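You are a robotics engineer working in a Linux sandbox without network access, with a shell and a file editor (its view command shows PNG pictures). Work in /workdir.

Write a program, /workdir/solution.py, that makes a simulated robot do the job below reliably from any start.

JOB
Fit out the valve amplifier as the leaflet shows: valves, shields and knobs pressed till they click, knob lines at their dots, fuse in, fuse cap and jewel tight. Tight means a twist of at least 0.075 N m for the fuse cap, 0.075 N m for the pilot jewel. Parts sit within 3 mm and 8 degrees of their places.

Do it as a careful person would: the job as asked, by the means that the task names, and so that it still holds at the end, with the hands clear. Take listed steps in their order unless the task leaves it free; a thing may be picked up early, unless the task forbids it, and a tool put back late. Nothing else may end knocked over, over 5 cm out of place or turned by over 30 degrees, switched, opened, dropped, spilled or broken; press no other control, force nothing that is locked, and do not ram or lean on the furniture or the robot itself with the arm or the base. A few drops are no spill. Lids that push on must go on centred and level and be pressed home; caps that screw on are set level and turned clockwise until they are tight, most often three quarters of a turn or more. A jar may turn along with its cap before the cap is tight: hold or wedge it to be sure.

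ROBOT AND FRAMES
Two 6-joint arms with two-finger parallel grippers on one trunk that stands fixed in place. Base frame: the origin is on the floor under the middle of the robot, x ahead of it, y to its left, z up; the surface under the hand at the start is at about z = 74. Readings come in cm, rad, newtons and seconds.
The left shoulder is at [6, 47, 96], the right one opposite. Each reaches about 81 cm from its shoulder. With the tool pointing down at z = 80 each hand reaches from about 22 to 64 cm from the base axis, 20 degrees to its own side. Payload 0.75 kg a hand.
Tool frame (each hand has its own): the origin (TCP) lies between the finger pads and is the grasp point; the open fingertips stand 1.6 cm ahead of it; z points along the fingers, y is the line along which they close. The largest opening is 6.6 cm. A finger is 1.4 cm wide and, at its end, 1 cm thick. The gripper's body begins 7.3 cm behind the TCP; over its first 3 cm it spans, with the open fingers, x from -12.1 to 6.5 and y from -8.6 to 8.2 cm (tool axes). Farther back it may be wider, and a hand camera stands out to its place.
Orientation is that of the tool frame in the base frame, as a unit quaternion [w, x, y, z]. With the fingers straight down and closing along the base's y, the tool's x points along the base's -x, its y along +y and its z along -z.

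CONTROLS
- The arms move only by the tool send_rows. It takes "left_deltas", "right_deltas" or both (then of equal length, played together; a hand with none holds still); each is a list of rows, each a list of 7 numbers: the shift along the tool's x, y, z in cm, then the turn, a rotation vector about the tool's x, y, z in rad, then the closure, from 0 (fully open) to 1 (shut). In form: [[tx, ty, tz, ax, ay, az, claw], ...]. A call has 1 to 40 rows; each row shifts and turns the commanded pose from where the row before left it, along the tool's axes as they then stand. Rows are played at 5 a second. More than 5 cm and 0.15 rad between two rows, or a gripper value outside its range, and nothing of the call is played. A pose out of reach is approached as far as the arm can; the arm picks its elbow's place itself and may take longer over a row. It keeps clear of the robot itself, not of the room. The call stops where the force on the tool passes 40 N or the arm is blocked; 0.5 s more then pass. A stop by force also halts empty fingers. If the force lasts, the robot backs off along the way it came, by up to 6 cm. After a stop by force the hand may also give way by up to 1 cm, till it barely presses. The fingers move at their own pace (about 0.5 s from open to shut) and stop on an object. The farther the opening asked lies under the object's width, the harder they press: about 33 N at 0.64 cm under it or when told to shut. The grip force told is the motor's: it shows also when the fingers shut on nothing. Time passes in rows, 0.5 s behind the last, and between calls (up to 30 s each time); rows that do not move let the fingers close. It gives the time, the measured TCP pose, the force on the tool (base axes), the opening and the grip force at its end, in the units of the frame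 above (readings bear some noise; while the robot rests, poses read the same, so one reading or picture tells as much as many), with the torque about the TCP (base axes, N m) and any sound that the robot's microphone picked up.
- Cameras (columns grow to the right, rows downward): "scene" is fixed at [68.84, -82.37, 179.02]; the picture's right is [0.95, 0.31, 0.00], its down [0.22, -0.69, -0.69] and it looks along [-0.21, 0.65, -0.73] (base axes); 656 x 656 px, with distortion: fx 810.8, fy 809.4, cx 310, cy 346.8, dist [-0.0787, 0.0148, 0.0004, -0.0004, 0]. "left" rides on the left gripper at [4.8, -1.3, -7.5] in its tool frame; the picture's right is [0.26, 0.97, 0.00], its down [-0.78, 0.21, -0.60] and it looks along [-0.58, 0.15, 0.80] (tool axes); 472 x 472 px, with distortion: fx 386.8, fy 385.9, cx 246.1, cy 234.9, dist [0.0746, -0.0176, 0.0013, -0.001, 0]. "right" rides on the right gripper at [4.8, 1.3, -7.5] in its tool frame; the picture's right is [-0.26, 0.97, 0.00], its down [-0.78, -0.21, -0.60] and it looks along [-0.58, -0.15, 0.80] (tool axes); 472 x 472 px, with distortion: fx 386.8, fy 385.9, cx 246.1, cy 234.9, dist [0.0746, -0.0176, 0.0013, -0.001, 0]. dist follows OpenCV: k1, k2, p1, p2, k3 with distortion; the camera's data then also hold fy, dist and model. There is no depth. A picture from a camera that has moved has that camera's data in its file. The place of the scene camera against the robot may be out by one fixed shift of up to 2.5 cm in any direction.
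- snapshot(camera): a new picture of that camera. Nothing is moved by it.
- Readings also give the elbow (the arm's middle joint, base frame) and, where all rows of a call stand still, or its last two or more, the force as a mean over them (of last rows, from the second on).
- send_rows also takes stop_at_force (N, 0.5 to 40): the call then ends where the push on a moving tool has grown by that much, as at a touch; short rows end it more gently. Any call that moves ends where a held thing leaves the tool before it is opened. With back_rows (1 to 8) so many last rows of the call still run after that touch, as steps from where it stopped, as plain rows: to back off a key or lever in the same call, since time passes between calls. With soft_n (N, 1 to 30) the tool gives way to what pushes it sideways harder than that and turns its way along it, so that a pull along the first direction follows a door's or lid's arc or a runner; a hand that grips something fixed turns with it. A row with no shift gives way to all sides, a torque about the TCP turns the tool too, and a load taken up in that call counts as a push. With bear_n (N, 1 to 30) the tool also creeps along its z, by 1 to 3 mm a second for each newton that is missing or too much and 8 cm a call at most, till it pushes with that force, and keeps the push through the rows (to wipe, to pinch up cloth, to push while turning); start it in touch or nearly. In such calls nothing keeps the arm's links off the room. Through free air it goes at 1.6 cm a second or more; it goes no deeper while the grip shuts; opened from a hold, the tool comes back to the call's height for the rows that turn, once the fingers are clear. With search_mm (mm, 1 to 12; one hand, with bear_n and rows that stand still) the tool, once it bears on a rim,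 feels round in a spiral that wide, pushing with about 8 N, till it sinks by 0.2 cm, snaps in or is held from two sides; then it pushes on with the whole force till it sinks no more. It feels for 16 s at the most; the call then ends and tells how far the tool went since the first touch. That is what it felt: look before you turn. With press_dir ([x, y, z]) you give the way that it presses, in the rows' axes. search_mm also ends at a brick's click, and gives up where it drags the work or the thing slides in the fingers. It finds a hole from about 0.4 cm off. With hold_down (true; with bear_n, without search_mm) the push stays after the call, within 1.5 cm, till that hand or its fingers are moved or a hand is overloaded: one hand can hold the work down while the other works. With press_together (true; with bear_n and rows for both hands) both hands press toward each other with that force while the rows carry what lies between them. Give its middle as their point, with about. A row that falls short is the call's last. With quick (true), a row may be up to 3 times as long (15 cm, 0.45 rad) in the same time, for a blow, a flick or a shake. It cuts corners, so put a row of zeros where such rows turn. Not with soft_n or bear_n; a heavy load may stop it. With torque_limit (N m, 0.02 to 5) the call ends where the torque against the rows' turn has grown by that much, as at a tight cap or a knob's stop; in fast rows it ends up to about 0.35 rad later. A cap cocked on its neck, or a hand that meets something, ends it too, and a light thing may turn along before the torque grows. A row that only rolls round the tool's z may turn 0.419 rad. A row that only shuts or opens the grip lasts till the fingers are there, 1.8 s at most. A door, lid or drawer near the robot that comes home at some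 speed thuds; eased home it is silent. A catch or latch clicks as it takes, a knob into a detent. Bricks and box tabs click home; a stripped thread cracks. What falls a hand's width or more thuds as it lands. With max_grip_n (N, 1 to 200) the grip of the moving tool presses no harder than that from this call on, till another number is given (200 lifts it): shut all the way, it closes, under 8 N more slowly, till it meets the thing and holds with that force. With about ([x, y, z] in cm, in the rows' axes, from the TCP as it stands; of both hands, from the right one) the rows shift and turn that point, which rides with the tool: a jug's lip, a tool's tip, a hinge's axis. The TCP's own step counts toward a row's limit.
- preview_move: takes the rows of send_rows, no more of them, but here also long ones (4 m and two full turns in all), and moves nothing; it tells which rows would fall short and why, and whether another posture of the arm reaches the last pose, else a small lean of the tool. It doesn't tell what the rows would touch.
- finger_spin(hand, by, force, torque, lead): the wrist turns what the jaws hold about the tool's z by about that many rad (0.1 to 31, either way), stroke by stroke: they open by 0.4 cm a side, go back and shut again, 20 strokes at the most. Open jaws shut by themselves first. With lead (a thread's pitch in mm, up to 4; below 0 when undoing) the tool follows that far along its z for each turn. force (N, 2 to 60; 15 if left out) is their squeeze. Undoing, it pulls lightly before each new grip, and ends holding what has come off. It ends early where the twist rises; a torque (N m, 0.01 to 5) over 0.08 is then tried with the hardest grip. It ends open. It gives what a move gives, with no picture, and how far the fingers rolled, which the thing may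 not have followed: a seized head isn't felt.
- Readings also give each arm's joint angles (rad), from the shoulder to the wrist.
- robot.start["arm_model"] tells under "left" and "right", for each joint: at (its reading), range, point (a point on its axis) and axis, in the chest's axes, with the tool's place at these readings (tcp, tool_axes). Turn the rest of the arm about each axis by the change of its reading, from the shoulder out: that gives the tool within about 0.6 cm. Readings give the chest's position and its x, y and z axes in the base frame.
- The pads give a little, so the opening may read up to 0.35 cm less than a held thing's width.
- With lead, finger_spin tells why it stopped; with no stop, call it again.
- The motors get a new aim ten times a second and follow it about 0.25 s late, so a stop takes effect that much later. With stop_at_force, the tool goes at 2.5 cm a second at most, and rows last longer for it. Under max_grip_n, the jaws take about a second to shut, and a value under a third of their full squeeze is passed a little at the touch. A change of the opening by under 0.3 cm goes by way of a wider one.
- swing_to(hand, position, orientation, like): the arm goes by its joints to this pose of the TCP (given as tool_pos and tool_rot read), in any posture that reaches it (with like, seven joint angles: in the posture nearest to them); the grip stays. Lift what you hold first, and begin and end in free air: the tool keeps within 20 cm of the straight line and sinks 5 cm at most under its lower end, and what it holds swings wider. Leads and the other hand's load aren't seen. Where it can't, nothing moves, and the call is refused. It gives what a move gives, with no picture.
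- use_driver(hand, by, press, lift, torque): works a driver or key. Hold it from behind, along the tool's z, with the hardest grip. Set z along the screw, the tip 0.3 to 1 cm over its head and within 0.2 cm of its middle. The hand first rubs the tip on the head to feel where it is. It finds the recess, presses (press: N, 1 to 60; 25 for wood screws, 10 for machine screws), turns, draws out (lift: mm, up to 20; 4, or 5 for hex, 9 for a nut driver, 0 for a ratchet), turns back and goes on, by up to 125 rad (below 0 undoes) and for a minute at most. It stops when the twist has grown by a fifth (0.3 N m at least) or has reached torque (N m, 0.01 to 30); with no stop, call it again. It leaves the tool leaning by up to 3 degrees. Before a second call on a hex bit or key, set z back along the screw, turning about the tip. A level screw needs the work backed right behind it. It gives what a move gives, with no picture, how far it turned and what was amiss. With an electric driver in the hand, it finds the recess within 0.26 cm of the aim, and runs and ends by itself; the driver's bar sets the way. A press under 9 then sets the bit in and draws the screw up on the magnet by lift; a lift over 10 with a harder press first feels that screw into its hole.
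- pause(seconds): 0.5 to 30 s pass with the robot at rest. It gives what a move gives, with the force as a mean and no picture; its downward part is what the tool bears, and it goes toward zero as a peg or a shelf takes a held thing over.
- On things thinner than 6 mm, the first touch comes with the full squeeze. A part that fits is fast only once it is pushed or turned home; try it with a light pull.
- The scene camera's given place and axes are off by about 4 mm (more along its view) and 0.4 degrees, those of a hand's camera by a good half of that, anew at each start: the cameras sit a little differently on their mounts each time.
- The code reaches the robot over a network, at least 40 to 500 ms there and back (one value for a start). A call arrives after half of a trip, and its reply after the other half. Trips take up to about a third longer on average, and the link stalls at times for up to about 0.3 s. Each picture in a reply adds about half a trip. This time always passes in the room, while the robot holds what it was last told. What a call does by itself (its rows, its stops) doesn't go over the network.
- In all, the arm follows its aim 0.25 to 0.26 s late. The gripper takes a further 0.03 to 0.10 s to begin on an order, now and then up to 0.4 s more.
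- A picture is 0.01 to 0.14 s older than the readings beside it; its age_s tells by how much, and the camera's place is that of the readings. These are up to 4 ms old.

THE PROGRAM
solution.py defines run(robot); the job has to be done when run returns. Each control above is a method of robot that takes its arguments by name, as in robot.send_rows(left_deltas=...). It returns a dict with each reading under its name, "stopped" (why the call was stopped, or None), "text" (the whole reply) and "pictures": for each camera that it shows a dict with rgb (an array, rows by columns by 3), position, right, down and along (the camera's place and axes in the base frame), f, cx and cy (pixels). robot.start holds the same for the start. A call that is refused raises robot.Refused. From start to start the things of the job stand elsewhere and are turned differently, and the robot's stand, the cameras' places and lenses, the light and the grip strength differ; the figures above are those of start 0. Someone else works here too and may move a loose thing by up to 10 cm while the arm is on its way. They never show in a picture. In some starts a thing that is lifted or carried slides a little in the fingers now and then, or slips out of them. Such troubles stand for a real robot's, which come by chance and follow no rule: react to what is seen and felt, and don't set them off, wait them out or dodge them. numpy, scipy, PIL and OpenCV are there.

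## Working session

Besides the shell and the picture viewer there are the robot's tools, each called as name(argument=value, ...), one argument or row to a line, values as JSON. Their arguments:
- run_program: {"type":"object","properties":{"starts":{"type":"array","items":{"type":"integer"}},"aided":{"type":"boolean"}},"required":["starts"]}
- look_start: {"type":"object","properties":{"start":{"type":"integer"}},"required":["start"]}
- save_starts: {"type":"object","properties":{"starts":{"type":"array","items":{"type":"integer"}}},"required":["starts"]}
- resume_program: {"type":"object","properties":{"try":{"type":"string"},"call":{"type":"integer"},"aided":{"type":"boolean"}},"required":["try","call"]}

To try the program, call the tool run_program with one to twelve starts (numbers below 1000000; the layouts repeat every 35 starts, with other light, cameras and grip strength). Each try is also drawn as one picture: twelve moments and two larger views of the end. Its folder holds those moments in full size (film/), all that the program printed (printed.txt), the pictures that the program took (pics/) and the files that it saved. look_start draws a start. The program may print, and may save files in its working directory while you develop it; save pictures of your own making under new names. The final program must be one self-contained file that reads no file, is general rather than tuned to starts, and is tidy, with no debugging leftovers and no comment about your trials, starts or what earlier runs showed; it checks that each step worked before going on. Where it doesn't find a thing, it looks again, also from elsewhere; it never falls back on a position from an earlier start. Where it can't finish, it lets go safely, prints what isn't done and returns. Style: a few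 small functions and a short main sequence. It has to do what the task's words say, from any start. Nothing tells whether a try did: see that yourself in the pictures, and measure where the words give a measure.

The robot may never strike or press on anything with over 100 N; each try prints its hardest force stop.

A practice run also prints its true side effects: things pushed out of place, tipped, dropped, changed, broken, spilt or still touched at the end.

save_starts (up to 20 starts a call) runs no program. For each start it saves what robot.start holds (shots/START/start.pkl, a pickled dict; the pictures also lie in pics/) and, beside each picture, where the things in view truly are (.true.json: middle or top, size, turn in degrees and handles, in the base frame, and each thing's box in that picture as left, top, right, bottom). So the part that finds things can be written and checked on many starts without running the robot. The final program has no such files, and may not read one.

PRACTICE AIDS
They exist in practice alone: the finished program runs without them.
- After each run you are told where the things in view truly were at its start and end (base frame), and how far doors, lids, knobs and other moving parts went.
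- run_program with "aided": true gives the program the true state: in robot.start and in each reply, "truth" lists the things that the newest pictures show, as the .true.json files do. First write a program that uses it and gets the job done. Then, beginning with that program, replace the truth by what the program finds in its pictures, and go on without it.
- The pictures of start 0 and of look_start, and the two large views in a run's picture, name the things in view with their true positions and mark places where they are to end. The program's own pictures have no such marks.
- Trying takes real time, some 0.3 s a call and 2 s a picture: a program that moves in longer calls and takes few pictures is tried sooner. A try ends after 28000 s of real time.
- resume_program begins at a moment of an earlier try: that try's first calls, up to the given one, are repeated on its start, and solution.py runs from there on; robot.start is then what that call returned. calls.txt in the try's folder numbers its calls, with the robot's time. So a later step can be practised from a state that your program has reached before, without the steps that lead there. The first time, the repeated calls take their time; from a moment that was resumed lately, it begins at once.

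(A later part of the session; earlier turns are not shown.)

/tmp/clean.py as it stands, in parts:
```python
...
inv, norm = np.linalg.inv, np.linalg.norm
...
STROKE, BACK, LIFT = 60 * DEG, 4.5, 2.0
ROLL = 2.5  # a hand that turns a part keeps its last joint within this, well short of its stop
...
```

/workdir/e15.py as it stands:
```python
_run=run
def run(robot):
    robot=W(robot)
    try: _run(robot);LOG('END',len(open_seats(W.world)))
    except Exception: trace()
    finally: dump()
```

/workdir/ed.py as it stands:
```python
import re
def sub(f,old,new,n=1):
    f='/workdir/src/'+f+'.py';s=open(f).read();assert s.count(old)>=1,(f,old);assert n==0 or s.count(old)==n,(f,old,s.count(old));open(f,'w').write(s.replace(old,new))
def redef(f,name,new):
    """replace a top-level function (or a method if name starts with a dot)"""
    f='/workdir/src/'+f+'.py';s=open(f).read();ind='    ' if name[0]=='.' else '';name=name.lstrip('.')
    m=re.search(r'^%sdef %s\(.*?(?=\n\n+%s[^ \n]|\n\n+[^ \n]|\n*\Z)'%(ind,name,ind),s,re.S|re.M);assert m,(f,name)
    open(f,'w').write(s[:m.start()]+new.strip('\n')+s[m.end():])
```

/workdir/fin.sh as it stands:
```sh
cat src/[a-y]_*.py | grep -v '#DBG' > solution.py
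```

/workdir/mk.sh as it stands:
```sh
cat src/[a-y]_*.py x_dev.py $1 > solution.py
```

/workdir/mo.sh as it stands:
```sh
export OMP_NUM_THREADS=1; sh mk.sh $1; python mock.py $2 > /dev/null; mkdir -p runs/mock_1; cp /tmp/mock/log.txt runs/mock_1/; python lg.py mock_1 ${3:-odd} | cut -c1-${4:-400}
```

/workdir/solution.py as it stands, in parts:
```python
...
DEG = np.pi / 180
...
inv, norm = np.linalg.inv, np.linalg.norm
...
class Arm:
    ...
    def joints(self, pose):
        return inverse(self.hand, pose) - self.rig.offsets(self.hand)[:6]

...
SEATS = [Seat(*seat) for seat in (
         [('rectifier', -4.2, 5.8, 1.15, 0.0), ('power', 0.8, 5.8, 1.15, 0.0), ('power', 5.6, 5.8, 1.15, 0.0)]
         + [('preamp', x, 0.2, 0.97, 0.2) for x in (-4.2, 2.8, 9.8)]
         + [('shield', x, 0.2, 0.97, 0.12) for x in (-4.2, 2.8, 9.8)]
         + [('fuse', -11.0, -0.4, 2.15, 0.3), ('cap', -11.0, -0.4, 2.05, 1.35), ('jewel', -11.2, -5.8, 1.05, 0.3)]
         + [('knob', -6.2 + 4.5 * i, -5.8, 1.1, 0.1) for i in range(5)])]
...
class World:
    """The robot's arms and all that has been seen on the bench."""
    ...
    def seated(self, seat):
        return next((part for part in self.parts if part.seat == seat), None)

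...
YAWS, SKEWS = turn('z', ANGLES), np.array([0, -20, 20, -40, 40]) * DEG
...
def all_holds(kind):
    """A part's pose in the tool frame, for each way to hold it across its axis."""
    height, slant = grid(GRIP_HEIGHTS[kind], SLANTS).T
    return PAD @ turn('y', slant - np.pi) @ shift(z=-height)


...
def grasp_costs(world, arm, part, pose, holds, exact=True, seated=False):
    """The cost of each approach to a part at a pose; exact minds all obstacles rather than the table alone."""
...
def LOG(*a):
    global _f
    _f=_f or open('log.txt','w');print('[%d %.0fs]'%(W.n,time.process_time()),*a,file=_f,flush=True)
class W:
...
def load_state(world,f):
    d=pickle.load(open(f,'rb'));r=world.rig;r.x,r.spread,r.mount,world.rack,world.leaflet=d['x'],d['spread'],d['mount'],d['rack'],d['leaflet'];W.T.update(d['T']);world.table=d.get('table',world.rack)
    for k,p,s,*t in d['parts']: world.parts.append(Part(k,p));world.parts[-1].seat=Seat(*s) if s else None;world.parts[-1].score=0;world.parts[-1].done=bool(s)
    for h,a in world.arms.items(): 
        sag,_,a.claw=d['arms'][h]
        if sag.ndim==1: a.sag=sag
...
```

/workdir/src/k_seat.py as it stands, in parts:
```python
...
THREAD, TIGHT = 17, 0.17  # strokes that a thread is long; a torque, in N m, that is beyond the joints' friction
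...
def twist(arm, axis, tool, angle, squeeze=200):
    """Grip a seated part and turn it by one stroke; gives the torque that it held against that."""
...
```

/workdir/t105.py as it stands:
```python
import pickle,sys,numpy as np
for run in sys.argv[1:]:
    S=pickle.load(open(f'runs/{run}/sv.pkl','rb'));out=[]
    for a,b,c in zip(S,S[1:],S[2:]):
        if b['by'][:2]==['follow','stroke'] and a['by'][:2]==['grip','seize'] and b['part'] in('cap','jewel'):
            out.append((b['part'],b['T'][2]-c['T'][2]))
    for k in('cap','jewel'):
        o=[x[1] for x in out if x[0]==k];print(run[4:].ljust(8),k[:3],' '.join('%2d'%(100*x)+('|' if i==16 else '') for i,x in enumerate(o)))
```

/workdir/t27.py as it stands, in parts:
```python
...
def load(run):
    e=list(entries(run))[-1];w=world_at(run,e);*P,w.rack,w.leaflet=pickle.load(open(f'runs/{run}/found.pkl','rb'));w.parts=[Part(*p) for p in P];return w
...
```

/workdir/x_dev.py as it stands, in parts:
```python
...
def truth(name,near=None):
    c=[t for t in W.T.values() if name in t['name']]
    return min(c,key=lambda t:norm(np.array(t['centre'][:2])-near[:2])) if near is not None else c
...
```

run_program(
  starts=[71,113,117,120,125],
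)

```text
start 71: the program ran to its end; ended at 776 s after 318 calls; force stops 0; side effects: none; picture: runs/056_start71/film.png
truly, at the start (base frame, cm): amplifier chassis middle [56.4, -23.4, 79.7], turned -48.0 degrees; glass fuse middle [39.6, -3.1, 76.0], turned -45.0 degrees; rectifier valve middle [59.9, 8.2, 78.6], turned -65.0 degrees; power valve middle [41.8, 23.2, 77.9], turned 86.0 degrees; power valve middle [49.8, 7.1, 78.4], turned -45.0 degrees; preamp valve middle [39.0, 4.2, 77.6], turned -45.0 degrees; valve shield middle [36.6, 15.6, 77.1], turned -166.0 degrees; preamp valve middle [43.0, 0.3, 77.6], turned -45.0 degrees; valve shield middle [46.4, 3.7, 78.7], turned -45.0 degrees; preamp valve middle [47.0, -3.7, 77.6], turned -45.0 degrees; valve shield middle [50.3, -0.3, 78.7], turned -45.0 degrees; pointer knob middle [26.4, -9.4, 75.0], turned 122.0 degrees; pointer knob middle [32.8, -9.9, 76.4], turned -45.0 degrees; pointer knob middle [36.8, -13.9, 76.4], turned -45.0 degrees; pointer knob middle [32.2, -2.5, 76.4], turned -45.0 degrees; pointer knob middle [36.2, -6.5, 76.4], turned -45.0 degrees
truly, at the end (base frame, cm): amplifier chassis middle [56.4, -23.4, 79.7], turned -48.0 degrees; rectifier valve middle [59.9, 8.2, 78.6], turned -65.0 degrees; power valve middle [41.8, 23.2, 77.9], turned 86.0 degrees; power valve middle [49.8, 7.1, 78.4], turned -45.0 degrees; valve shield middle [36.6, 15.6, 77.1], turned -166.0 degrees; valve shield middle [46.4, 3.7, 78.7], turned -45.0 degrees; valve shield middle [50.3, -0.3, 78.7], turned -45.0 degrees; pointer knob middle [26.4, -9.4, 75.0], turned 122.0 degrees; pointer knob middle [32.8, -9.9, 76.4], turned -45.0 degrees; pointer knob middle [36.8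, -13.9, 76.4], turned -45.0 degrees; pointer knob middle [32.2, -2.5, 76.4], turned -45.0 degrees; pointer knob middle [36.2, -6.5, 76.4], turned -45.0 degrees; fuse cap middle [33.0, 5.5, 75.1], turned -172.0 degrees; pilot jewel middle [44.6, -19.0, 80.9], turned -20.0 degrees; valve rack middle [41.3, -1.4, 74.8], turned -45.0 degrees; amplifier leaflet middle [83.7, -15.8, 87.3], turned -49.0 degrees

start 113: the program ran to its end; ended at 528 s after 228 calls; force stops 1, the hardest at 40 N; side effects: none; picture: runs/056_start113/film.png
truly, at the start (base frame, cm): amplifier chassis middle [59.4, -21.9, 79.7], turned -44.0 degrees; glass fuse middle [43.1, 0.4, 76.0], turned -45.0 degrees; rectifier valve middle [65.1, 8.4, 78.6], turned -120.0 degrees; power valve middle [49.4, 14.6, 78.4], turned -45.0 degrees; power valve middle [68.2, 14.5, 77.9], turned 3.0 degrees; preamp valve middle [42.6, 7.8, 77.6], turned -45.0 degrees; valve shield middle [46.0, 11.2, 78.7], turned -45.0 degrees; preamp valve middle [46.5, 3.8, 77.6], turned -45.0 degrees; valve shield middle [49.9, 7.2, 78.7], turned -45.0 degrees; preamp valve middle [50.5, -0.1, 77.6], turned -45.0 degrees; valve shield middle [53.9, 3.3, 78.7], turned -45.0 degrees; pointer knob middle [30.1, 3.8, 74.8], turned -176.0 degrees; pointer knob middle [34.0, -10.3, 74.8], turned -172.0 degrees; pointer knob middle [37.2, -14.4, 74.8], turned -78.0 degrees; pointer knob middle [35.8, 1.0, 76.4], turned -45.0 degrees; pointer knob middle [39.7, -3.0, 76.4], turned -45.0 degrees
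truly, at the end (base frame, cm): amplifier chassis middle [59.3, -21.9, 79.7], turned -44.0 degrees; rectifier valve middle [65.1, 8.4, 78.6], turned -120.0 degrees; power valve middle [49.4, 14.6, 78.4], turned -45.0 degrees; power valve middle [68.2, 14.5, 77.9], turned 3.0 degrees; preamp valve middle [42.6, 7.8, 77.6], turned -45.0 degrees; valve shield middle [46.0, 11.2, 78.7], turned -45.0 degrees; preamp valve middle [46.5, 3.8, 77.6], turned -45.0 degrees; valve shield middle [49.9, 7.2, 78.7], turned -45.0 degrees; valve shield middle [53.9, 3.3, 78.7], turned -45.0 degrees; pointer knob middle [30.1, 3.8, 74.8], turned -176.0 degrees; pointer knob middle [34.0, -10.3, 74.8], turned -172.0 degrees; pointer knob middle [37.2, -14.4, 74.8], turned -78.0 degrees; pointer knob middle [39.7, -3.0, 76.4], turned -45.0 degrees; pilot jewel middle [47.2, -18.3, 80.9], turned 169.0 degrees; valve rack middle [44.8, 2.1, 74.8], turned -45.0 degrees; amplifier leaflet middle [84.2, -14.4, 87.3], turned -45.0 degrees

start 117: the program ran to its end; ended at 810 s after 357 calls; force stops 0; side effects: none; picture: runs/056_start117/film.png
truly, at the start (base frame, cm): amplifier chassis middle [62.7, -16.1, 79.7], turned -43.0 degrees; glass fuse middle [46.7, 4.0, 76.0], turned -45.0 degrees; rectifier valve middle [67.6, 16.6, 75.5], turned -50.0 degrees; power valve middle [48.2, 24.5, 77.9], turned 106.0 degrees; power valve middle [56.9, 14.1, 78.4], turned -45.0 degrees; preamp valve middle [40.5, 19.5, 76.7], turned -16.0 degrees; valve shield middle [49.5, 14.7, 78.7], turned -45.0 degrees; preamp valve middle [50.1, 7.4, 77.6], turned -45.0 degrees; valve shield middle [53.5, 10.7, 78.7], turned -45.0 degrees; preamp valve middle [54.0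, 3.4, 77.6], turned -45.0 degrees; valve shield middle [57.4, 6.8, 78.7], turned -45.0 degrees; pointer knob middle [34.3, -6.2, 74.8], turned 12.0 degrees; pointer knob middle [39.9, -2.8, 76.4], turned -45.0 degrees; pointer knob middle [41.9, -14.8, 74.8], turned 10.0 degrees; pointer knob middle [33.7, 6.7, 74.8], turned -86.0 degrees; pointer knob middle [43.3, 0.6, 76.4], turned -45.0 degrees
truly, at the end (base frame, cm): amplifier chassis middle [62.7, -16.1, 79.7], turned -43.0 degrees; glass fuse middle [46.7, 4.0, 76.0], turned -45.0 degrees; rectifier valve middle [67.6, 16.6, 75.5], turned -50.0 degrees; power valve middle [48.2, 24.5, 77.9], turned 106.0 degrees; power valve middle [56.9, 14.1, 78.4], turned -45.0 degrees; preamp valve middle [40.5, 19.5, 76.7], turned -16.0 degrees; valve shield middle [49.5, 14.7, 78.7], turned -45.0 degrees; preamp valve middle [50.1, 7.4, 77.6], turned -45.0 degrees; valve shield middle [53.5, 10.7, 78.7], turned -45.0 degrees; preamp valve middle [54.0, 3.4, 77.6], turned -45.0 degrees; valve shield middle [57.4, 6.8, 78.7], turned -45.0 degrees; pointer knob middle [34.3, -6.2, 74.8], turned 12.0 degrees; pointer knob middle [41.9, -14.8, 74.8], turned 10.0 degrees; pointer knob middle [33.7, 6.7, 74.8], turned -86.0 degrees; pointer knob middle [43.3, 0.6, 76.4], turned -45.0 degrees; fuse cap middle [42.7, 7.9, 76.7], turned -45.0 degrees

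start 120: the program ran to its end; ended at 754 s after 325 calls; force stops 0; side effects: none; picture: runs/056_start120/film.png
truly, at the start (base frame, cm): amplifier chassis middle [54.7, -11.8, 79.7], turned -39.0 degrees; glass fuse middle [39.6, 11.0, 76.0], turned -45.0 degrees; rectifier valve middle [62.7, 11.4, 75.7], turned 46.0 degrees; power valve middle [39.5, 31.3, 77.9], turned 9.0 degrees; power valve middle [67.4, 21.9, 77.9], turned 117.0 degrees; preamp valve middle [35.1, 24.5, 76.7], turned 102.0 degrees; valve shield middle [42.4, 21.8, 78.7], turned -45.0 degrees; preamp valve middle [43.0, 14.4, 77.6], turned -45.0 degrees; valve shield middle [46.4, 17.8, 78.7], turned -45.0 degrees; preamp valve middle [46.9, 10.5, 77.6], turned -45.0 degrees; valve shield middle [50.3, 13.9, 78.7], turned -45.0 degrees; pointer knob middle [25.9, 8.3, 76.4], turned 130.0 degrees; pointer knob middle [28.3, 0.7, 74.8], turned -120.0 degrees; pointer knob middle [36.8, 0.3, 76.4], turned -45.0 degrees; pointer knob middle [32.2, 11.6, 76.4], turned -45.0 degrees; pointer knob middle [36.2, 7.6, 76.4], turned -45.0 degrees
truly, at the end (base frame, cm): amplifier chassis middle [54.7, -11.8, 79.7], turned -39.0 degrees; glass fuse middle [39.6, 11.0, 76.0], turned -45.0 degrees; rectifier valve middle [62.7, 11.4, 75.7], turned 46.0 degrees; power valve middle [39.5, 31.3, 77.9], turned 9.0 degrees; power valve middle [67.4, 21.9, 77.9], turned 117.0 degrees; preamp valve middle [35.1, 24.5, 76.7], turned 102.0 degrees; valve shield middle [42.4, 21.8, 78.7], turned -45.0 degrees; preamp valve middle [43.0, 14.4, 77.6], turned -45.0 degrees; valve shield middle [46.4, 17.8, 78.7], turned -45.0 degrees; preamp valve middle [46.9, 10.5, 77.6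], turned -45.0 degrees; valve shield middle [50.3, 13.9, 78.7], turned -45.0 degrees; pointer knob middle [25.9, 8.3, 76.4], turned 130.0 degrees; pointer knob middle [28.3, 0.7, 74.8], turned -120.0 degrees; pointer knob middle [36.8, 0.3, 76.4], turned -45.0 degrees; pointer knob middle [32.2, 11.6, 76.4], turned -45.0 degrees; pointer knob middle [36.2, 7.6, 76.4], turned -45.0 degrees

start 125: the program ran to its end; ended at 740 s after 323 calls; force stops 0; side effects: none; picture: runs/056_start125/film.png
truly, at the start (base frame, cm): amplifier chassis middle [59.7, -26.3, 79.7], turned -45.0 degrees; glass fuse middle [46.7, -3.1, 76.0], turned -45.0 degrees; rectifier valve middle [64.6, -2.7, 78.6], turned -125.0 degrees; power valve middle [58.4, 18.5, 75.6], turned 120.0 degrees; power valve middle [64.7, 12.5, 75.6], turned -50.0 degrees; preamp valve middle [46.1, 4.2, 77.6], turned -45.0 degrees; valve shield middle [49.5, 7.6, 78.7], turned -45.0 degrees; preamp valve middle [50.1, 0.3, 77.6], turned -45.0 degrees; valve shield middle [53.5, 3.7, 78.7], turned -45.0 degrees; preamp valve middle [54.0, -3.7, 77.6], turned -45.0 degrees; valve shield middle [57.4, -0.3, 78.7], turned -45.0 degrees; pointer knob middle [34.2, -6.5, 76.4], turned 56.0 degrees; pointer knob middle [34.5, -14.3, 74.8], turned 36.0 degrees; pointer knob middle [38.1, -18.4, 74.8], turned -3.0 degrees; pointer knob middle [33.4, 3.4, 74.8], turned -168.0 degrees; pointer knob middle [43.3, -6.5, 76.4], turned -45.0 degrees
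truly, at the end (base frame, cm): amplifier chassis middle [59.7, -26.3, 79.7], turned -45.0 degrees; rectifier valve middle [64.6, -2.7, 78.6], turned -125.0 degrees; power valve middle [58.4, 18.5, 75.6], turned 120.0 degrees; power valve middle [64.7, 12.5, 75.6], turned -50.0 degrees; valve shield middle [49.5, 7.6, 78.7], turned -45.0 degrees; preamp valve middle [50.1, 0.3, 77.6], turned -45.0 degrees; valve shield middle [53.5, 3.7, 78.7], turned -45.0 degrees; preamp valve middle [54.0, -3.7, 77.6], turned -45.0 degrees; valve shield middle [57.4, -0.3, 78.7], turned -45.0 degrees; pointer knob middle [34.2, -6.5, 76.4], turned 56.0 degrees; pointer knob middle [34.5, -14.3, 74.8], turned 36.0 degrees; pointer knob middle [38.1, -18.4, 74.8], turned -3.0 degrees; pointer knob middle [33.4, 3.4, 74.8], turned -168.0 degrees; fuse cap middle [38.3, 7.0, 75.1], turned 158.0 degrees; pilot jewel middle [47.7, -22.5, 80.9], turned 16.0 degrees; valve rack middle [48.4, -1.4, 74.8], turned -45.0 degrees
```

```bash
cd /workdir; for s in 71 113 117 120 125; do echo == $s; grep -aE "take |twists|TROUBLE|EXC|STOP" runs/056_start$s/log.txt | cut -c1-330; done; python t105.py 056_start{71,113,117,120,125} | grep jew
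```

```text
== 71
[100 26s] take right 15 y90 4 [ 1. -0.  0.]
[178 26s] twists 60:11/1/-1 59:-2/1/-0 60:5/0/-0 59:3/1/0 60:7/1/-1 60:6/1/0 60:0/1/0 60:-3/1/-0 59:6/1/-1 60:0/1/-0 60:8/1/1 59:10/1/-0 59:0/1/-0 60:8/0/-0 60:21/0/-0 60:6/1/-0 60:21/1/-1
[202 26s] twists 15 45 44:6/1/-1 44:10/1/0 44:7/1/-1 44:7/1/-0 44:11/1/-0
[225 27s] twists 15 60 59:13/1/-1 60:9/1/-0 59:12/1/-0 59:13/0/-1 59:4/1/-1
[250 27s] twists 15 30 30:19/1/-0 29:9/1/-0 29:19/1/-0 29:10/1/-2 29:16/1/-2
[256 27s] take right 0 y90 4 [ 1. -1.  0.]
[291 27s] twists 0 30 29:12/1/-1 29:17/1/-3 29:12/1/-3 29:10/0/-2 29:18/1/-3
[316 27s] twists 0 45 44:5/1/-0 45:1/1/-1 44:12/1/-1 44:0/1/-1 44:8/1/-0
== 113
[71 19s] TROUBLE the jewel is not where it was thought to be
[119 25s] take right 15 y75 4 [-1. -0. -0.]
[202 26s] twists 60:12/1/0 60:0/1/0 60:7/1/-0 60:3/1/0 59:17/1/-0 59:0/1/0 60:1/1/-0 59:2/1/-1 60:1/1/-0 60:0/1/1 60:11/0/0 60:-4/1/0 60:6/1/-0 60:4/0/-0 60:0/1/0 60:7/1/-0 59:27/1/-1
[224 26s] twists 15 45 44:21/1/-1 44:21/1/0 44:18/1/-1 44:15/1/-1 44:25/1/-0
[227 26s] STOP stopped in row 14 (right hand): the force on the tool passed its limit at 40 N (the readings are from after the stop); the commanded pose is now the measured one
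[228 26s] twists
[228 26s] EXC     ti(world,world.seated(seat))   File "solution.py", line 2115, in ti     for _ in range(5): twist(arm,axis,tool,-a*DEG)   File "solution.py", line 1765, in twist     raise Trouble(f'the fingers came off the {arm.part.kind}') <run_path>.Trouble: the fingers came off the jewel 
== 117
[135 31s] take right 15 y75 5 [0. 1. 1.]
[215 31s] twists 59:11/0/-0 60:0/0/-1 59:-1/1/-1 59:3/1/-0 59:3/1/-1 59:11/0/-0 59:-5/1/-1 59:10/1/0 59:0/1/-0 59:8/0/-0 59:7/0/-1 59:0/1/-0 59:4/1/-0 59:-1/1/1 59:14/1/-1 59:7/1/-1 59:12/1/-1
[238 32s] twists 15 45 44:16/1/-2 43:25/1/-2 44:19/1/-1 43:17/1/-1 44:15/0/-1
[263 32s] twists 15 60 59:19/2/-2 59:25/1/-2 58:20/1/-2 58:22/1/-2 58:20/1/-2
[287 32s] twists 15 30 29:0/0/-2 29:12/1/-1 29:3/0/-1 29:5/0/-1 29:17/0/-1
[293 32s] take right 0 y75 4 [0. 1. 0.]
[327 32s] twists 0 30 28:11/0/-1 29:15/1/-1 29:11/1/-2 29:5/1/0 29:9/1/-2
[355 32s] twists 0 45 44:12/1/-0 44:18/1/1 44:13/1/-2 44:15/1/-1 44:20/2/1
== 120
[100 49s] take right 15 y90 5 [-0. -1. -1.]
[188 50s] twists 59:3/1/-0 59:16/1/-1 59:2/1/-0 59:10/1/-1 59:-5/1/1 59:-6/1/1 59:13/0/-0 59:3/1/-1 58:17/0/-1 59:-8/1/-0 59:4/1/-1 59:2/0/-0 59:11/1/-1 59:7/0/-0 59:1/1/-1 59:5/1/0 58:18/1/-0
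[211 50s] twists 15 45 44:22/1/-1 43:31/1/-1 44:30/1/-1 43:38/1/-1 43:21/1/-1
[238 50s] twists 15 60 58:11/1/0 58:28/1/-1 59:29/0/-1 58:20/1/-1 59:10/1/-1
[261 50s] twists 15 30 29:15/1/-1 29:17/1/-1 29:18/1/-2 29:15/0/-1 29:10/1/-1
[267 50s] take right 0 y90 5 [-1. -1. -0.]
[298 50s] twists 0 30 29:13/0/-0 29:8/1/-2 29:19/1/-1 29:10/1/-2 29:15/1/-2
[323 51s] twists 0 45 45:21/1/-2 44:16/1/-1 45:12/1/-1 44:3/1/-1 44:0/2/-1
== 125
[102 37s] take right 15 y75 4 [-0. -0. -0.]
[182 38s] twists 59:5/1/1 60:8/1/1 60:0/1/0 60:9/1/-1 59:7/1/-1 60:10/1/0 59:6/1/-0 59:6/0/-0 60:-6/1/1 59:9/1/-0 60:11/0/-0 59:12/1/-1 59:10/0/-0 60:10/1/-0 59:12/1/-1 59:8/1/-1 59:27/1/0
[208 38s] twists 15 45 44:21/0/-0 44:15/1/-1 44:20/1/-1 44:20/1/-1 44:24/1/-0
[230 38s] twists 15 60 59:26/1/-1 59:23/1/-1 59:25/1/-1 59:20/1/-1 59:24/1/-0
[253 39s] twists 15 30 28:36/1/0 28:34/1/2 28:31/2/1 29:28/1/2 29:29/1/0
[259 39s] take right 0 y75 4 [-0.  0. -0.]
[291 39s] twists 0 30 28:33/1/-2 29:38/2/1 28:38/0/-1 29:31/0/-0 29:21/1/-0
[320 39s] SHORT send grip (row 1: the arm can't take that pose from this posture; short by 0.0 cm and 0.052 rad)
[321 39s] twists 0 45 43:13/2/0 44:21/1/-2 44:21/1/-2 44:22/1/0 44:24/1/0
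start71  jew 11 -2  5  3  7  6  0 -3  6  0  8 10  0  8 21  6 21|  6 10  7  7 11 13  9 12 13  4 19  9 19 10 16 12 17 12 10 18  5  1 12  0  8
start113 jew 12  0  7  3 17  0  1  2  1  0 11 -4  6  4  0  7 27| 21 21 18 15 25
start117 jew 11  0 -1  3  3 11 -5 10  0  8  7  0  4 -1 14  7 12| 16 25 19 17 15 19 25 20 22 20  0 12  3  5 17 11 15 11  5  9 12 18 13 15 20
start120 jew  3 16  2 10 -5 -6 13  3 17 -8  4  2 11  7  1  5 18| 22 31 30 38 21 11 28 29 20 10 15 17 18 15 10 13  8 19 10 15 21 16 12  3  0
start125 jew  5  8  0  9  7 10  6  6 -6  9 11 12 10 10 12  8 27| 21 15 20 20 24 26 23 25 20 24 36 34 31 28 29 33 38 38 31 21 13 21 21 22 24
```

```bash
cd /workdir && cat > t112.py <<'E'
import pickle,sys,numpy as np
for run in sys.argv[1:]:
    S=pickle.load(open(f'runs/{run}/sv.pkl','rb'));out=[]
    for a,b in zip(S,S[1:]):
        if b['by'][:2]==['follow','stroke'] and a['by'][:2]==['grip','seize'] and b['part']=='jewel':
            out.append('%2d'%np.linalg.norm(np.array(b['F'][:2])))
    print(run[4:].ljust(9),' '.join(o+('|' if i>=16 and (i-16)%5==0 else '') for i,o in enumerate(out)))
E
python t112.py 056_start{71,113,117,120,125}; grep -a "grip_force" runs/056_start71/*.txt | head -2; python - <<'E'
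import pickle
S=pickle.load(open('/workdir/runs/056_start113/sv.pkl','rb'))
for s in S[-8:]: print(s['n'],s['by'],s['ok'],s['F'],s['T'],s['P'])
E
```

```text
start71   18  3 18 13 18 18 18 10 10 19 16 16  8  7 18 16 20| 14 10 19 19 18| 17 19 19 18 18| 16 10 16  3 10|  3  5  3  2  1|  4  3  7 13  7|
start113  11  7  4  8 11 11 20 11 20 16 19 18  7 19 19  5 14|  8 10 10 22 14| 13
start117  14 14  1 12 14 14  2 14 12 15 14 14 14 15 14 13 15| 16 16 16 17 11| 18 15 17 10 11|  2 14 14  0 10|  4 25  1  2 23| 24 25 13  9 19|
start120   5 11  4  8 11 11  8  9  4 11 15 14 11  9 11 16 13| 14 13 19 16 15| 15 14 15 12  2| 15 13  6  7 11|  9  9 17  9 12|  7  4 25 22 22|
start125  11  5  5 19 19 19 18 18  2 14 16 20  5 19 17 19 18| 14  8 15 14  7| 21 12 20 16 19| 17 20 11 13 19|  6  3  9  2  8|  4 10  5 22 10|
220 ['grip', 'twist', 'ti'] True [18.2, 11.6, -3.2] [-0.18, 0.22, 0.08] [47.94, -18.29, 81.26]
221 ['follow', 'stroke', 'twist'] True [19.1, 14.0, -3.6] [-0.15, 0.21, -0.04] [47.98, -17.81, 81.86]
222 ['grip', 'seize', 'twist'] True [1.2, 0.4, -2.6] [0.11, -0.24, 0.05] [47.96, -17.79, 81.87]
223 ['follow', 'stroke', 'twist'] True [12.1, 7.1, -0.5] [-0.12, -0.11, 0.28] [48.17, -18.29, 81.54]
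224 ['grip', 'twist', 'ti'] True [5.5, 3.4, -4.6] [0.08, -0.28, 0.03] [48.07, -18.17, 81.57]
225 ['follow', 'stroke', 'twist'] True [2.0, 0.5, -4.5] [0.24, -0.18, 0.03] [47.84, -17.75, 81.8]
226 ['grip', 'seize', 'twist'] True [2.2, 0.5, -2.5] [0.06, -0.12, -0.01] [47.86, -17.77, 81.82]
228 ['follow', 'stroke', 'twist'] False [11.5, 7.0, 0.0] [-0.1, 0.25, 0.03] [49.4, -18.63, 81.9]
```

```bash
cd /workdir && export OMP_NUM_THREADS=1; python - <<'E'
from ed import sub
sub('k_seat','''    costs = costs + maximum_filter1d(costs + 50 * (abs(rolls) > ROLL), 3, mode='wrap').clip(max=50)
''','''    costs = costs + maximum_filter1d(costs + 50 * (abs(rolls) > ROLL), 3, mode='wrap').clip(max=50)
    costs += 0.8 * (part.kind == 'jewel') * (holds[:, None, 2, 2] < -0.98)  # slanting fingers have more width on it
''')
sub('k_seat','''    return len(torques) >= THREAD + 4 and np.mean(torques[-4:])''','''    return len(torques) >= THREAD + 5 and np.mean(torques[-5:])''')
sub('k_seat','''    """Screw a cap down, stroke by stroke, till it is tight."""''','''    """Screw a cap down in long strokes, then in shorter ones, which the fingers can slip through, till it is tight."""''')
sub('k_seat','''max(THREAD - len(part.torques), 0) + 10):
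        part.torques.append(twist(arm, axis, tool, -STROKE))''','''max(THREAD - len(part.torques), 0) + 14):
        part.torques.append(twist(arm, axis, tool, -STROKE * (1.0 if len(part.torques) < THREAD else 0.68)))''')
sub('k_seat','# strokes that a thread is long','# long strokes that a thread takes')
E
awk '/===== 0 /{p=1} /===== 1 /{p=0} p' runs/055_start113/log.txt | grep -av "pic " | cut -c1-200 | tail -42; python - <<'E'
import pickle
T=pickle.load(open('/workdir/runs/055_start113/truth.pkl','rb'));print(T[:3])
E
```

```text
[60 19s] ===== 0 rectifier
[60 24s] route 7.0 l38/6.3>r22/6.3
[65 24s] locate 0.24 0.1 None
[65 24s] kind -0.09
[69 25s] locate 0.27 0.1 None
[69 25s] kind -0.06
[73 25s] sight 0.46 lead 0.00 [-0.  1. -2.] None
[78 25s] grip 2.8 skew 0 [0. 1. 0.] [-0. -0. -0.]
[80 25s] down [  4. -12.   0.] lean 0
[83 26s] hold 0.39/0.39 [-0. -2. -2.] None L3
[86 28s] hold 0.40/0.40 [-0.  0. -0.] None L0
[91 28s]   f 0.0 [ 1.1 -2.1  0.6] F [-1. -1.  6.] 
[92 28s]   f 3.0 [ 1.3 -2.1  0.6] F [ 2. -6.  7.] 
[95 30s] route 3.5 r22/6.3
[101 30s] locate 0.38 0.1 None
[101 30s] kind 0.02
[104 31s] sight 0.44 lead 0.00 [-0. -0. -2.] None
[108 31s] grip 2.8 skew 0 [-0. -0. -0.] [-1.  0.  0.]
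[113 32s] hold 0.43/0.43 [-1.  0.  1.] None L0
[116 33s] hold 0.42/0.42 [-0.  0. -0.] None L0
[124 34s]   f 0.0 [-1.7 -1.1 10.5] F [-10.  -7.   1.] 
[125 34s]   f 0.0 [-1.7 -1.1 10.5] F [-12.  -8.   0.] 
[126 34s]   f 3.0 [-1.1 -0.8  9.8] F [8. 5. 7.] 
[127 34s]   f 6.0 [-2.  -1.9  7.9] F [8. 4. 8.] 
[128 34s]   f 6.0 [-2.3 -1.9  6.3] F [-2. -2.  6.] 
[129 34s]   f 6.0 [-2.3 -1.9  6.1] F [2. 1. 8.] 
[130 34s]   f 9.0 [-2.9 -2.2  5.2] F [ 1. -0.  9.] 
[131 34s] HEARD snap
[131 34s]   f 12.0 [-4.2 -3.7  1.2] F [ 8.  4. 12.] snap
[132 34s] peck 0 -4,-4,1 snap
[134 34s] CHECKPOINT s0
[]
```

```bash
cd /workdir && ls runs/055_start113/film | head -20; grep -a "rectif" runs/055_start113/*.txt | cut -c1-200 | head; for r in runs/05[135]_*; do echo -n "${r#runs/} "; awk '/===== 0 /{p=1} /===== 3 /{p=0} p' $r/log.txt | grep -a "peck.*snap" | awk '{printf "%s(%s) ", $5,$4}'; echo; done
```

```text
00_0s.png
01_64s.png
02_124s.png
03_236s.png
04_372s.png
05_571s.png
06_919s.png
07_1132s.png
08_1394s.png
09_1717s.png
10_2113s.png
11_2525s.png
runs/055_start113/log.txt:[60 19s] ===== 0 rectifier
051_start39 1,-1,2(0) 1,-2,2(0) -1,-2,3(0) 
051_start54 -0,-1,3(0) -0,-1,2(0) -2,-5,2(0) 
051_start56 -2,-3,2(0) -1,-2,3(0) -3,-1,2(0) 
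051_start57 -2,1,3(0) 0,-2,3(0) 0,-3,3(0) 
051_start58 -3,3,3(0) 0,-0,2(0) 0,-1,1(0) 
051_start60 -2,-2,1(0) 1,0,2(0) -3,-4,2(1) 
051_start61 -3,-2,2(0) -1,-1,2(0) -2,-2,2(0) 
051_start62 -3,2,3(0) -0,-0,1(0) -1,-2,2(0) 
051_start65 -2,-1,1(0) -0,-1,0(0) -2,-2,0(0) 
051_start66 -1,-3,-2(0) -2,-3,2(0) -0,0,1(0) 
051_start67 -1,2,3(0) 0,0,3(0) -0,-2,1(0) 
051_start69 -3,2,2(0) -0,-3,3(0) -3,-3,2(0) 
053_start103 -1,-1,1(0) 1,-2,1(0) -1,-4,1(0) 
053_start71 -2,-0,1(0) -1,-3,3(0) -2,-2,2(0) 
053_start75 -1,3,4(0) -0,-1,2(0) -2,-4,2(0) 
053_start77 
053_start81 -2,-3,2(0) -3,-3,2(0) -0,-1,1(0) 
053_start84 0,-1,2(0) 0,0,3(0) -1,-4,-0(1) 
053_start86 -1,1,3(0) -0,-3,2(0) -1,-3,3(0) 
053_start88 -3,-1,1(0) -1,-0,2(0) -3,-2,1(0) 
053_start90 
053_start94 -3,-4,2(0) -1,-1,2(0) -2,-1,2(0) 
053_start98 -0,-0,1(0) 0,-1,1(0) -4,-3,1(0) 
053_start99 -1,-0,1(0) -1,-1,2(0) -1,-0,1(0) 
055_start107 -3,-2,0(0) 1,-0,3(0) -1,-4,1(0) 
055_start108 -1,1,2(0) -1,2,2(0) -1,-2,1(0) 
055_start112 1,-3,2(0) -0,-2,1(0) -0,-1,1(0) 
055_start113 -4,-4,1(0) 0,-2,3(0) -1,-4,4(0) 
055_start115 -1,2,3(0) 0,-0,3(0) -0,-0,1(0) 
055_start117 -1,-2,0(0) -0,0,2(0) -0,-1,1(0) 
055_start120 -3,4,3(0) 1,1,1(0) 1,0,2(0) 
055_start124 -0,-0,1(0) -0,-0,3(0) -1,-2,2(0) 
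055_start125 -0,-1,-0(0) -0,-2,7(0) -2,-3,3(0) 
055_start126 -1,-1,1(0) -0,-1,2(0) -2,-1,2(0) 
055_start131 -4,-2,3(0) -1,-1,3(0) -3,-2,1(0) 
055_start136 -1,-1,6(0) -2,-3,2(0) -2,-2,2(0) 
```

View /workdir/runs/055_start113/film.png

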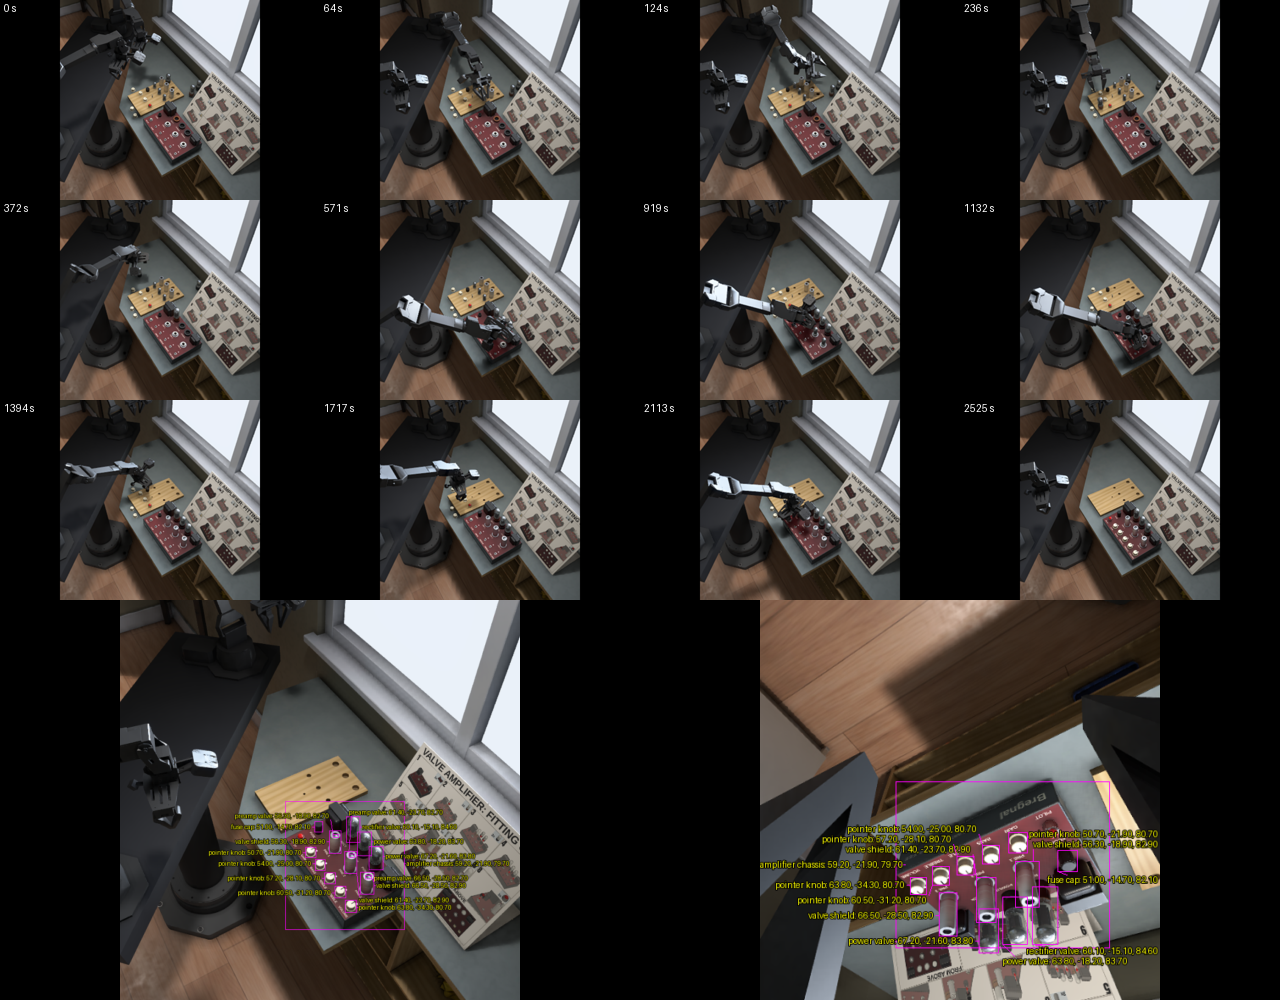

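```bash
cd /workdir && export OMP_NUM_THREADS=1; sh mo.sh e15.py 1 | tail -5 | cut -c1-200; grep -a "take\|twists" runs/mock_1/log.txt | head -5 | cut -c1-330; tail -1 runs/mock_1/log.txt; sh fin.sh; python -c "import ast;ast.parse(open('solution.py').read())"; grep -nE "LOG|\bW\.|DBG|pickle|open\(" solution.py; python -m pyflakes solution.py 2>&1 | head; wc solution.py; grep -n "#" solution.py | grep -v "# ---" | cut -c1-200
```

```text
## mock_1 1002 calls 93 s
12 knob@742 | 2.8 r0/1.1 | locate 0.60 0.0 e4,-3,2 t0/0 | S.60 lead 0.00 [0 0 0] e4,-3,2 t0/0 | H.60/0.60 [0 0 0] L9 | line 85 1.00 | H.60/0.60 [0 0 0] L9 | line 85 1.00 | H.60/0.60 [0 0 0] L9 | line 
[500 57s] take right 22 y90 9 [ 0. -0. -0.]
[597 58s] twists 59:30/0/-4 59:30/0/-4 59:30/0/-4 59:30/0/-4 59:30/0/-4 59:30/0/-4 59:30/0/-4 59:30/0/-4 59:30/0/-4 59:30/0/-4 59:30/0/-4 59:30/0/-4 59:30/0/-4 59:30/0/-4 59:30/0/-4 59:30/0/-4 59:30/0/-4 40:30/0/-5 40:30/0/-5 40:30/0/-5 40:30/0/-5 40:30/0/-5
[640 61s] take right 0 y90 9 [-0.  0. -0.]
[737 62s] twists 60:30/0/-3 60:30/0/-3 60:30/0/-3 60:30/0/-3 60:30/0/-3 60:30/0/-3 60:30/0/-3 60:30/0/-3 60:30/0/-3 60:30/0/-3 60:30/0/-3 60:30/0/-3 60:30/0/-3 60:30/0/-3 60:30/0/-3 60:30/0/-3 60:30/0/-3 40:30/0/-3 40:30/0/-3 40:30/0/-3 40:30/0/-3 40:30/0/-3
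[1002 93s] END 0
python3.13: No module named pyflakes
 1982 13405 99962 solution.py
111:                   [0.0, -0.8, 1.4, 0.0, 0.9], [1.68, -0.1, 0.93, 0.0, 0.15]])  # z, x from, x to, y from, y to
369:    STIFFNESS = np.array([43, 265, 227, 10, 37, 10.4])  # N m a rad
372:    LEEWAY = 0.3  # how much of the margin about things a way may use up; more is allowed to an arm that finds no way
608:# Seats on the chassis in the leaflet's order, with the height of the rim and that of the seated part's foot.
617:# Holes in the rack: kind, the x of each, their y and their depth.
676:        self.rig.x[24:] = 60, -15, -45 * DEG  # room that the hands keep out of till the chassis is found
719:SAFE_HEIGHT = 85.0  # no loose part stands taller
1221:ROLL = 2.5  # a hand that turns a part keeps its last joint within this, well short of its stop
1222:SQUAT = ('knob',)  # these fall onto their feet when let go leaning
1287:    end_on = abs(holds[:, None, :3, 2] @ unit(arm.rig.eye(arm.hand)[:3, 3])) > 0.95  # the camera can't tell its lean
1619:PUSHES = {'rectifier': (9, 21), 'power': (9, 21), 'preamp': (12, 21), 'shield': (3, 15), 'knob': (6, 15)}  # N
1620:COVERED = {'shield': 5.6, 'cap': 2.15}  # how high above its seat a part passes the top of the one that it covers
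1621:SPOTS = grid(*[np.arange(-14, 15) * 0.035] * 2, [0])  # where a seat may be, about where it is thought to be
1622:THREAD, TIGHT = 17, 0.17  # long strokes that a thread takes; a torque, in N m, that is beyond the joints' friction
1666:    scale, count = (1.8, 7) if seat.kind in BIG else (1.0, 18)  # a wide chamfer allows few and wide steps
1713:    costs += 0.8 * (part.kind == 'jewel') * (holds[:, None, 2, 2] < -0.98)  # slanting fingers have more width on it
1974:        for part in world.parts:  # work on one knob may have turned its neighbour
1977:    except Exception as trouble:  # whatever went wrong, the hands still have to let go and get clear
```

```bash
cd /workdir && export OMP_NUM_THREADS=1; cp solution.py fin_a.py; cat > e26.py <<'E'
_run=run
def run(robot):
    import glob
    robot=W(robot);W.world=world=World(robot)
    for r in sorted(glob.glob('/workdir/runs/055_*')):
        world.parts=[];load_state(world,r+'/s11.ck')
        part=world.seated(SEATS[11]);holds=all_holds('jewel');holds=holds[holds[:,2,2]<-0.35]
        costs = np.array([grasp_costs(world, arm, part, part.pose, holds, True, True) for arm in world.arms.values()])
        rolls = np.array([arm.joints(part.pose @ YAWS @ inv(holds)[:, None])[..., 5] for arm in world.arms.values()])
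        costs = costs + maximum_filter1d(costs + 50 * (abs(rolls) > ROLL), 3, mode='wrap').clip(max=50)
        t=np.round(np.arctan2(holds[:,0,2],-holds[:,2,2])/DEG);c=costs.min((0,2))
        LOG(r[-8:],{int(a):round(float(b),1) for a,b in sorted(zip(t,c)) if abs(a)<31})
E
sh mk.sh e26.py; python mock.py 1 >/dev/null; cat /tmp/mock/log.txt | cut -c1-200; cp fin_a.py solution.py
```

```text
[2 1s] start107 {-30: 7.9, -23: 3.6, -15: 1.4, -7: 0.9, 0: 0.5, 7: 1.9, 15: 1.7, 22: 9.0, 30: 7.8}
[2 1s] start108 {-30: 3.3, -23: 2.1, -15: 1.4, -7: 2.3, 0: inf, 7: inf, 15: inf, 22: inf, 30: 54.0}
[2 1s] start112 {-30: 6.1, -23: 2.3, -15: 1.4, -7: 0.9, 0: 0.5, 7: 2.0, 15: 8.8, 22: 8.8, 30: 6.7}
[2 1s] start113 {-30: 6.0, -23: 2.4, -15: 1.4, -7: 0.9, 0: 0.5, 7: 1.9, 15: 1.6, 22: 51.1, 30: 6.4}
[2 2s] start115 {-30: 3.9, -23: 2.1, -15: 1.4, -7: 0.9, 0: 0.5, 7: 2.2, 15: 50.8, 22: 51.1, 30: 51.4}
[2 2s] start117 {-30: 5.2, -23: 2.1, -15: 1.4, -7: 0.9, 0: 0.5, 7: 1.9, 15: 9.7, 22: 51.1, 30: 8.5}
[2 2s] start120 {-30: 5.3, -23: 2.1, -15: 1.4, -7: 0.9, 0: 0.5, 7: 2.0, 15: 8.8, 22: 8.8, 30: 6.9}
[2 2s] start124 {-30: 5.2, -23: 2.4, -15: 1.4, -7: 0.9, 0: 0.5, 7: 2.0, 15: 8.8, 22: 8.8, 30: 5.5}
[2 3s] start125 {-30: 5.6, -23: 2.6, -15: 1.4, -7: 0.9, 0: 0.5, 7: 1.2, 15: 1.6, 22: 51.1, 30: 5.8}
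[2 3s] start126 {-30: 2.9, -23: 2.1, -15: 1.9, -7: 52.2, 0: inf, 7: inf, 15: inf, 22: inf, 30: inf}
[2 3s] start131 {-30: 2.8, -23: 2.1, -15: 2.5, -7: inf, 0: inf, 7: inf, 15: inf, 22: inf, 30: inf}
[2 3s] start136 {-30: 2.9, -23: 2.1, -15: 1.5, -7: 2.6, 0: inf, 7: inf, 15: inf, 22: inf, 30: 54.3}
```

```bash
cd /workdir && export OMP_NUM_THREADS=1; python - <<'E'
from ed import sub
sub('k_seat',"costs += 0.8 * (part.kind == 'jewel')","costs += 1.2 * (part.kind == 'jewel')")
E
sh mo.sh e15.py 1 | head -1 | cut -c1-200; grep -a "take" runs/mock_1/log.txt | head -3 | cut -c1-330; tail -1 runs/mock_1/log.txt; sh fin.sh; cp solution.py fin_a.py; python -c "import ast;ast.parse(open('solution.py').read())"; grep -nE "LOG|\bW\.|DBG|pickle|open\(" solution.py; sed -n 1,30p solution.py
```

```text
## mock_1 1056 calls 91 s
[500 57s] take right 22 y90 9 [ 0. -0. -0.]
[640 61s] take right 15 y90 9 [-0.  0. -0.]
[871 79s] take right 0 y90 9 [-0. -0. -0.]
[1056 91s] END 0
"""Fit out the valve amplifier. Lengths are in cm, angles in rad, poses are 4 x 4 matrices."""
from collections import Counter, namedtuple
from contextlib import suppress
from copy import copy
from functools import cached_property

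import cv2
import numpy as np
from scipy.ndimage import gaussian_filter1d, map_coordinates, maximum_filter, maximum_filter1d, minimum_filter1d
from scipy.sparse.csgraph import dijkstra
from scipy.spatial.transform import Rotation

DEG = np.pi / 180
UP = np.array([0.0, 0.0, 1.0])


# ---------------------------------------------------------------- geometry

def shift(x=0.0, y=0.0, z=0.0):
    T = np.tile(np.eye(4), np.broadcast(x, y, z).shape + (1, 1))
    T[..., 0, 3], T[..., 1, 3], T[..., 2, 3] = x, y, z
    return T


def turn(axis, angle):
    i, j = {'x': (1, 2), 'y': (2, 0), 'z': (0, 1)}[axis]
    T = np.tile(np.eye(4), np.shape(angle) + (1, 1))
    T[..., i, i] = T[..., j, j] = np.cos(angle)
    T[..., j, i], T[..., i, j] = np.sin(angle), -np.sin(angle)
    return T
```

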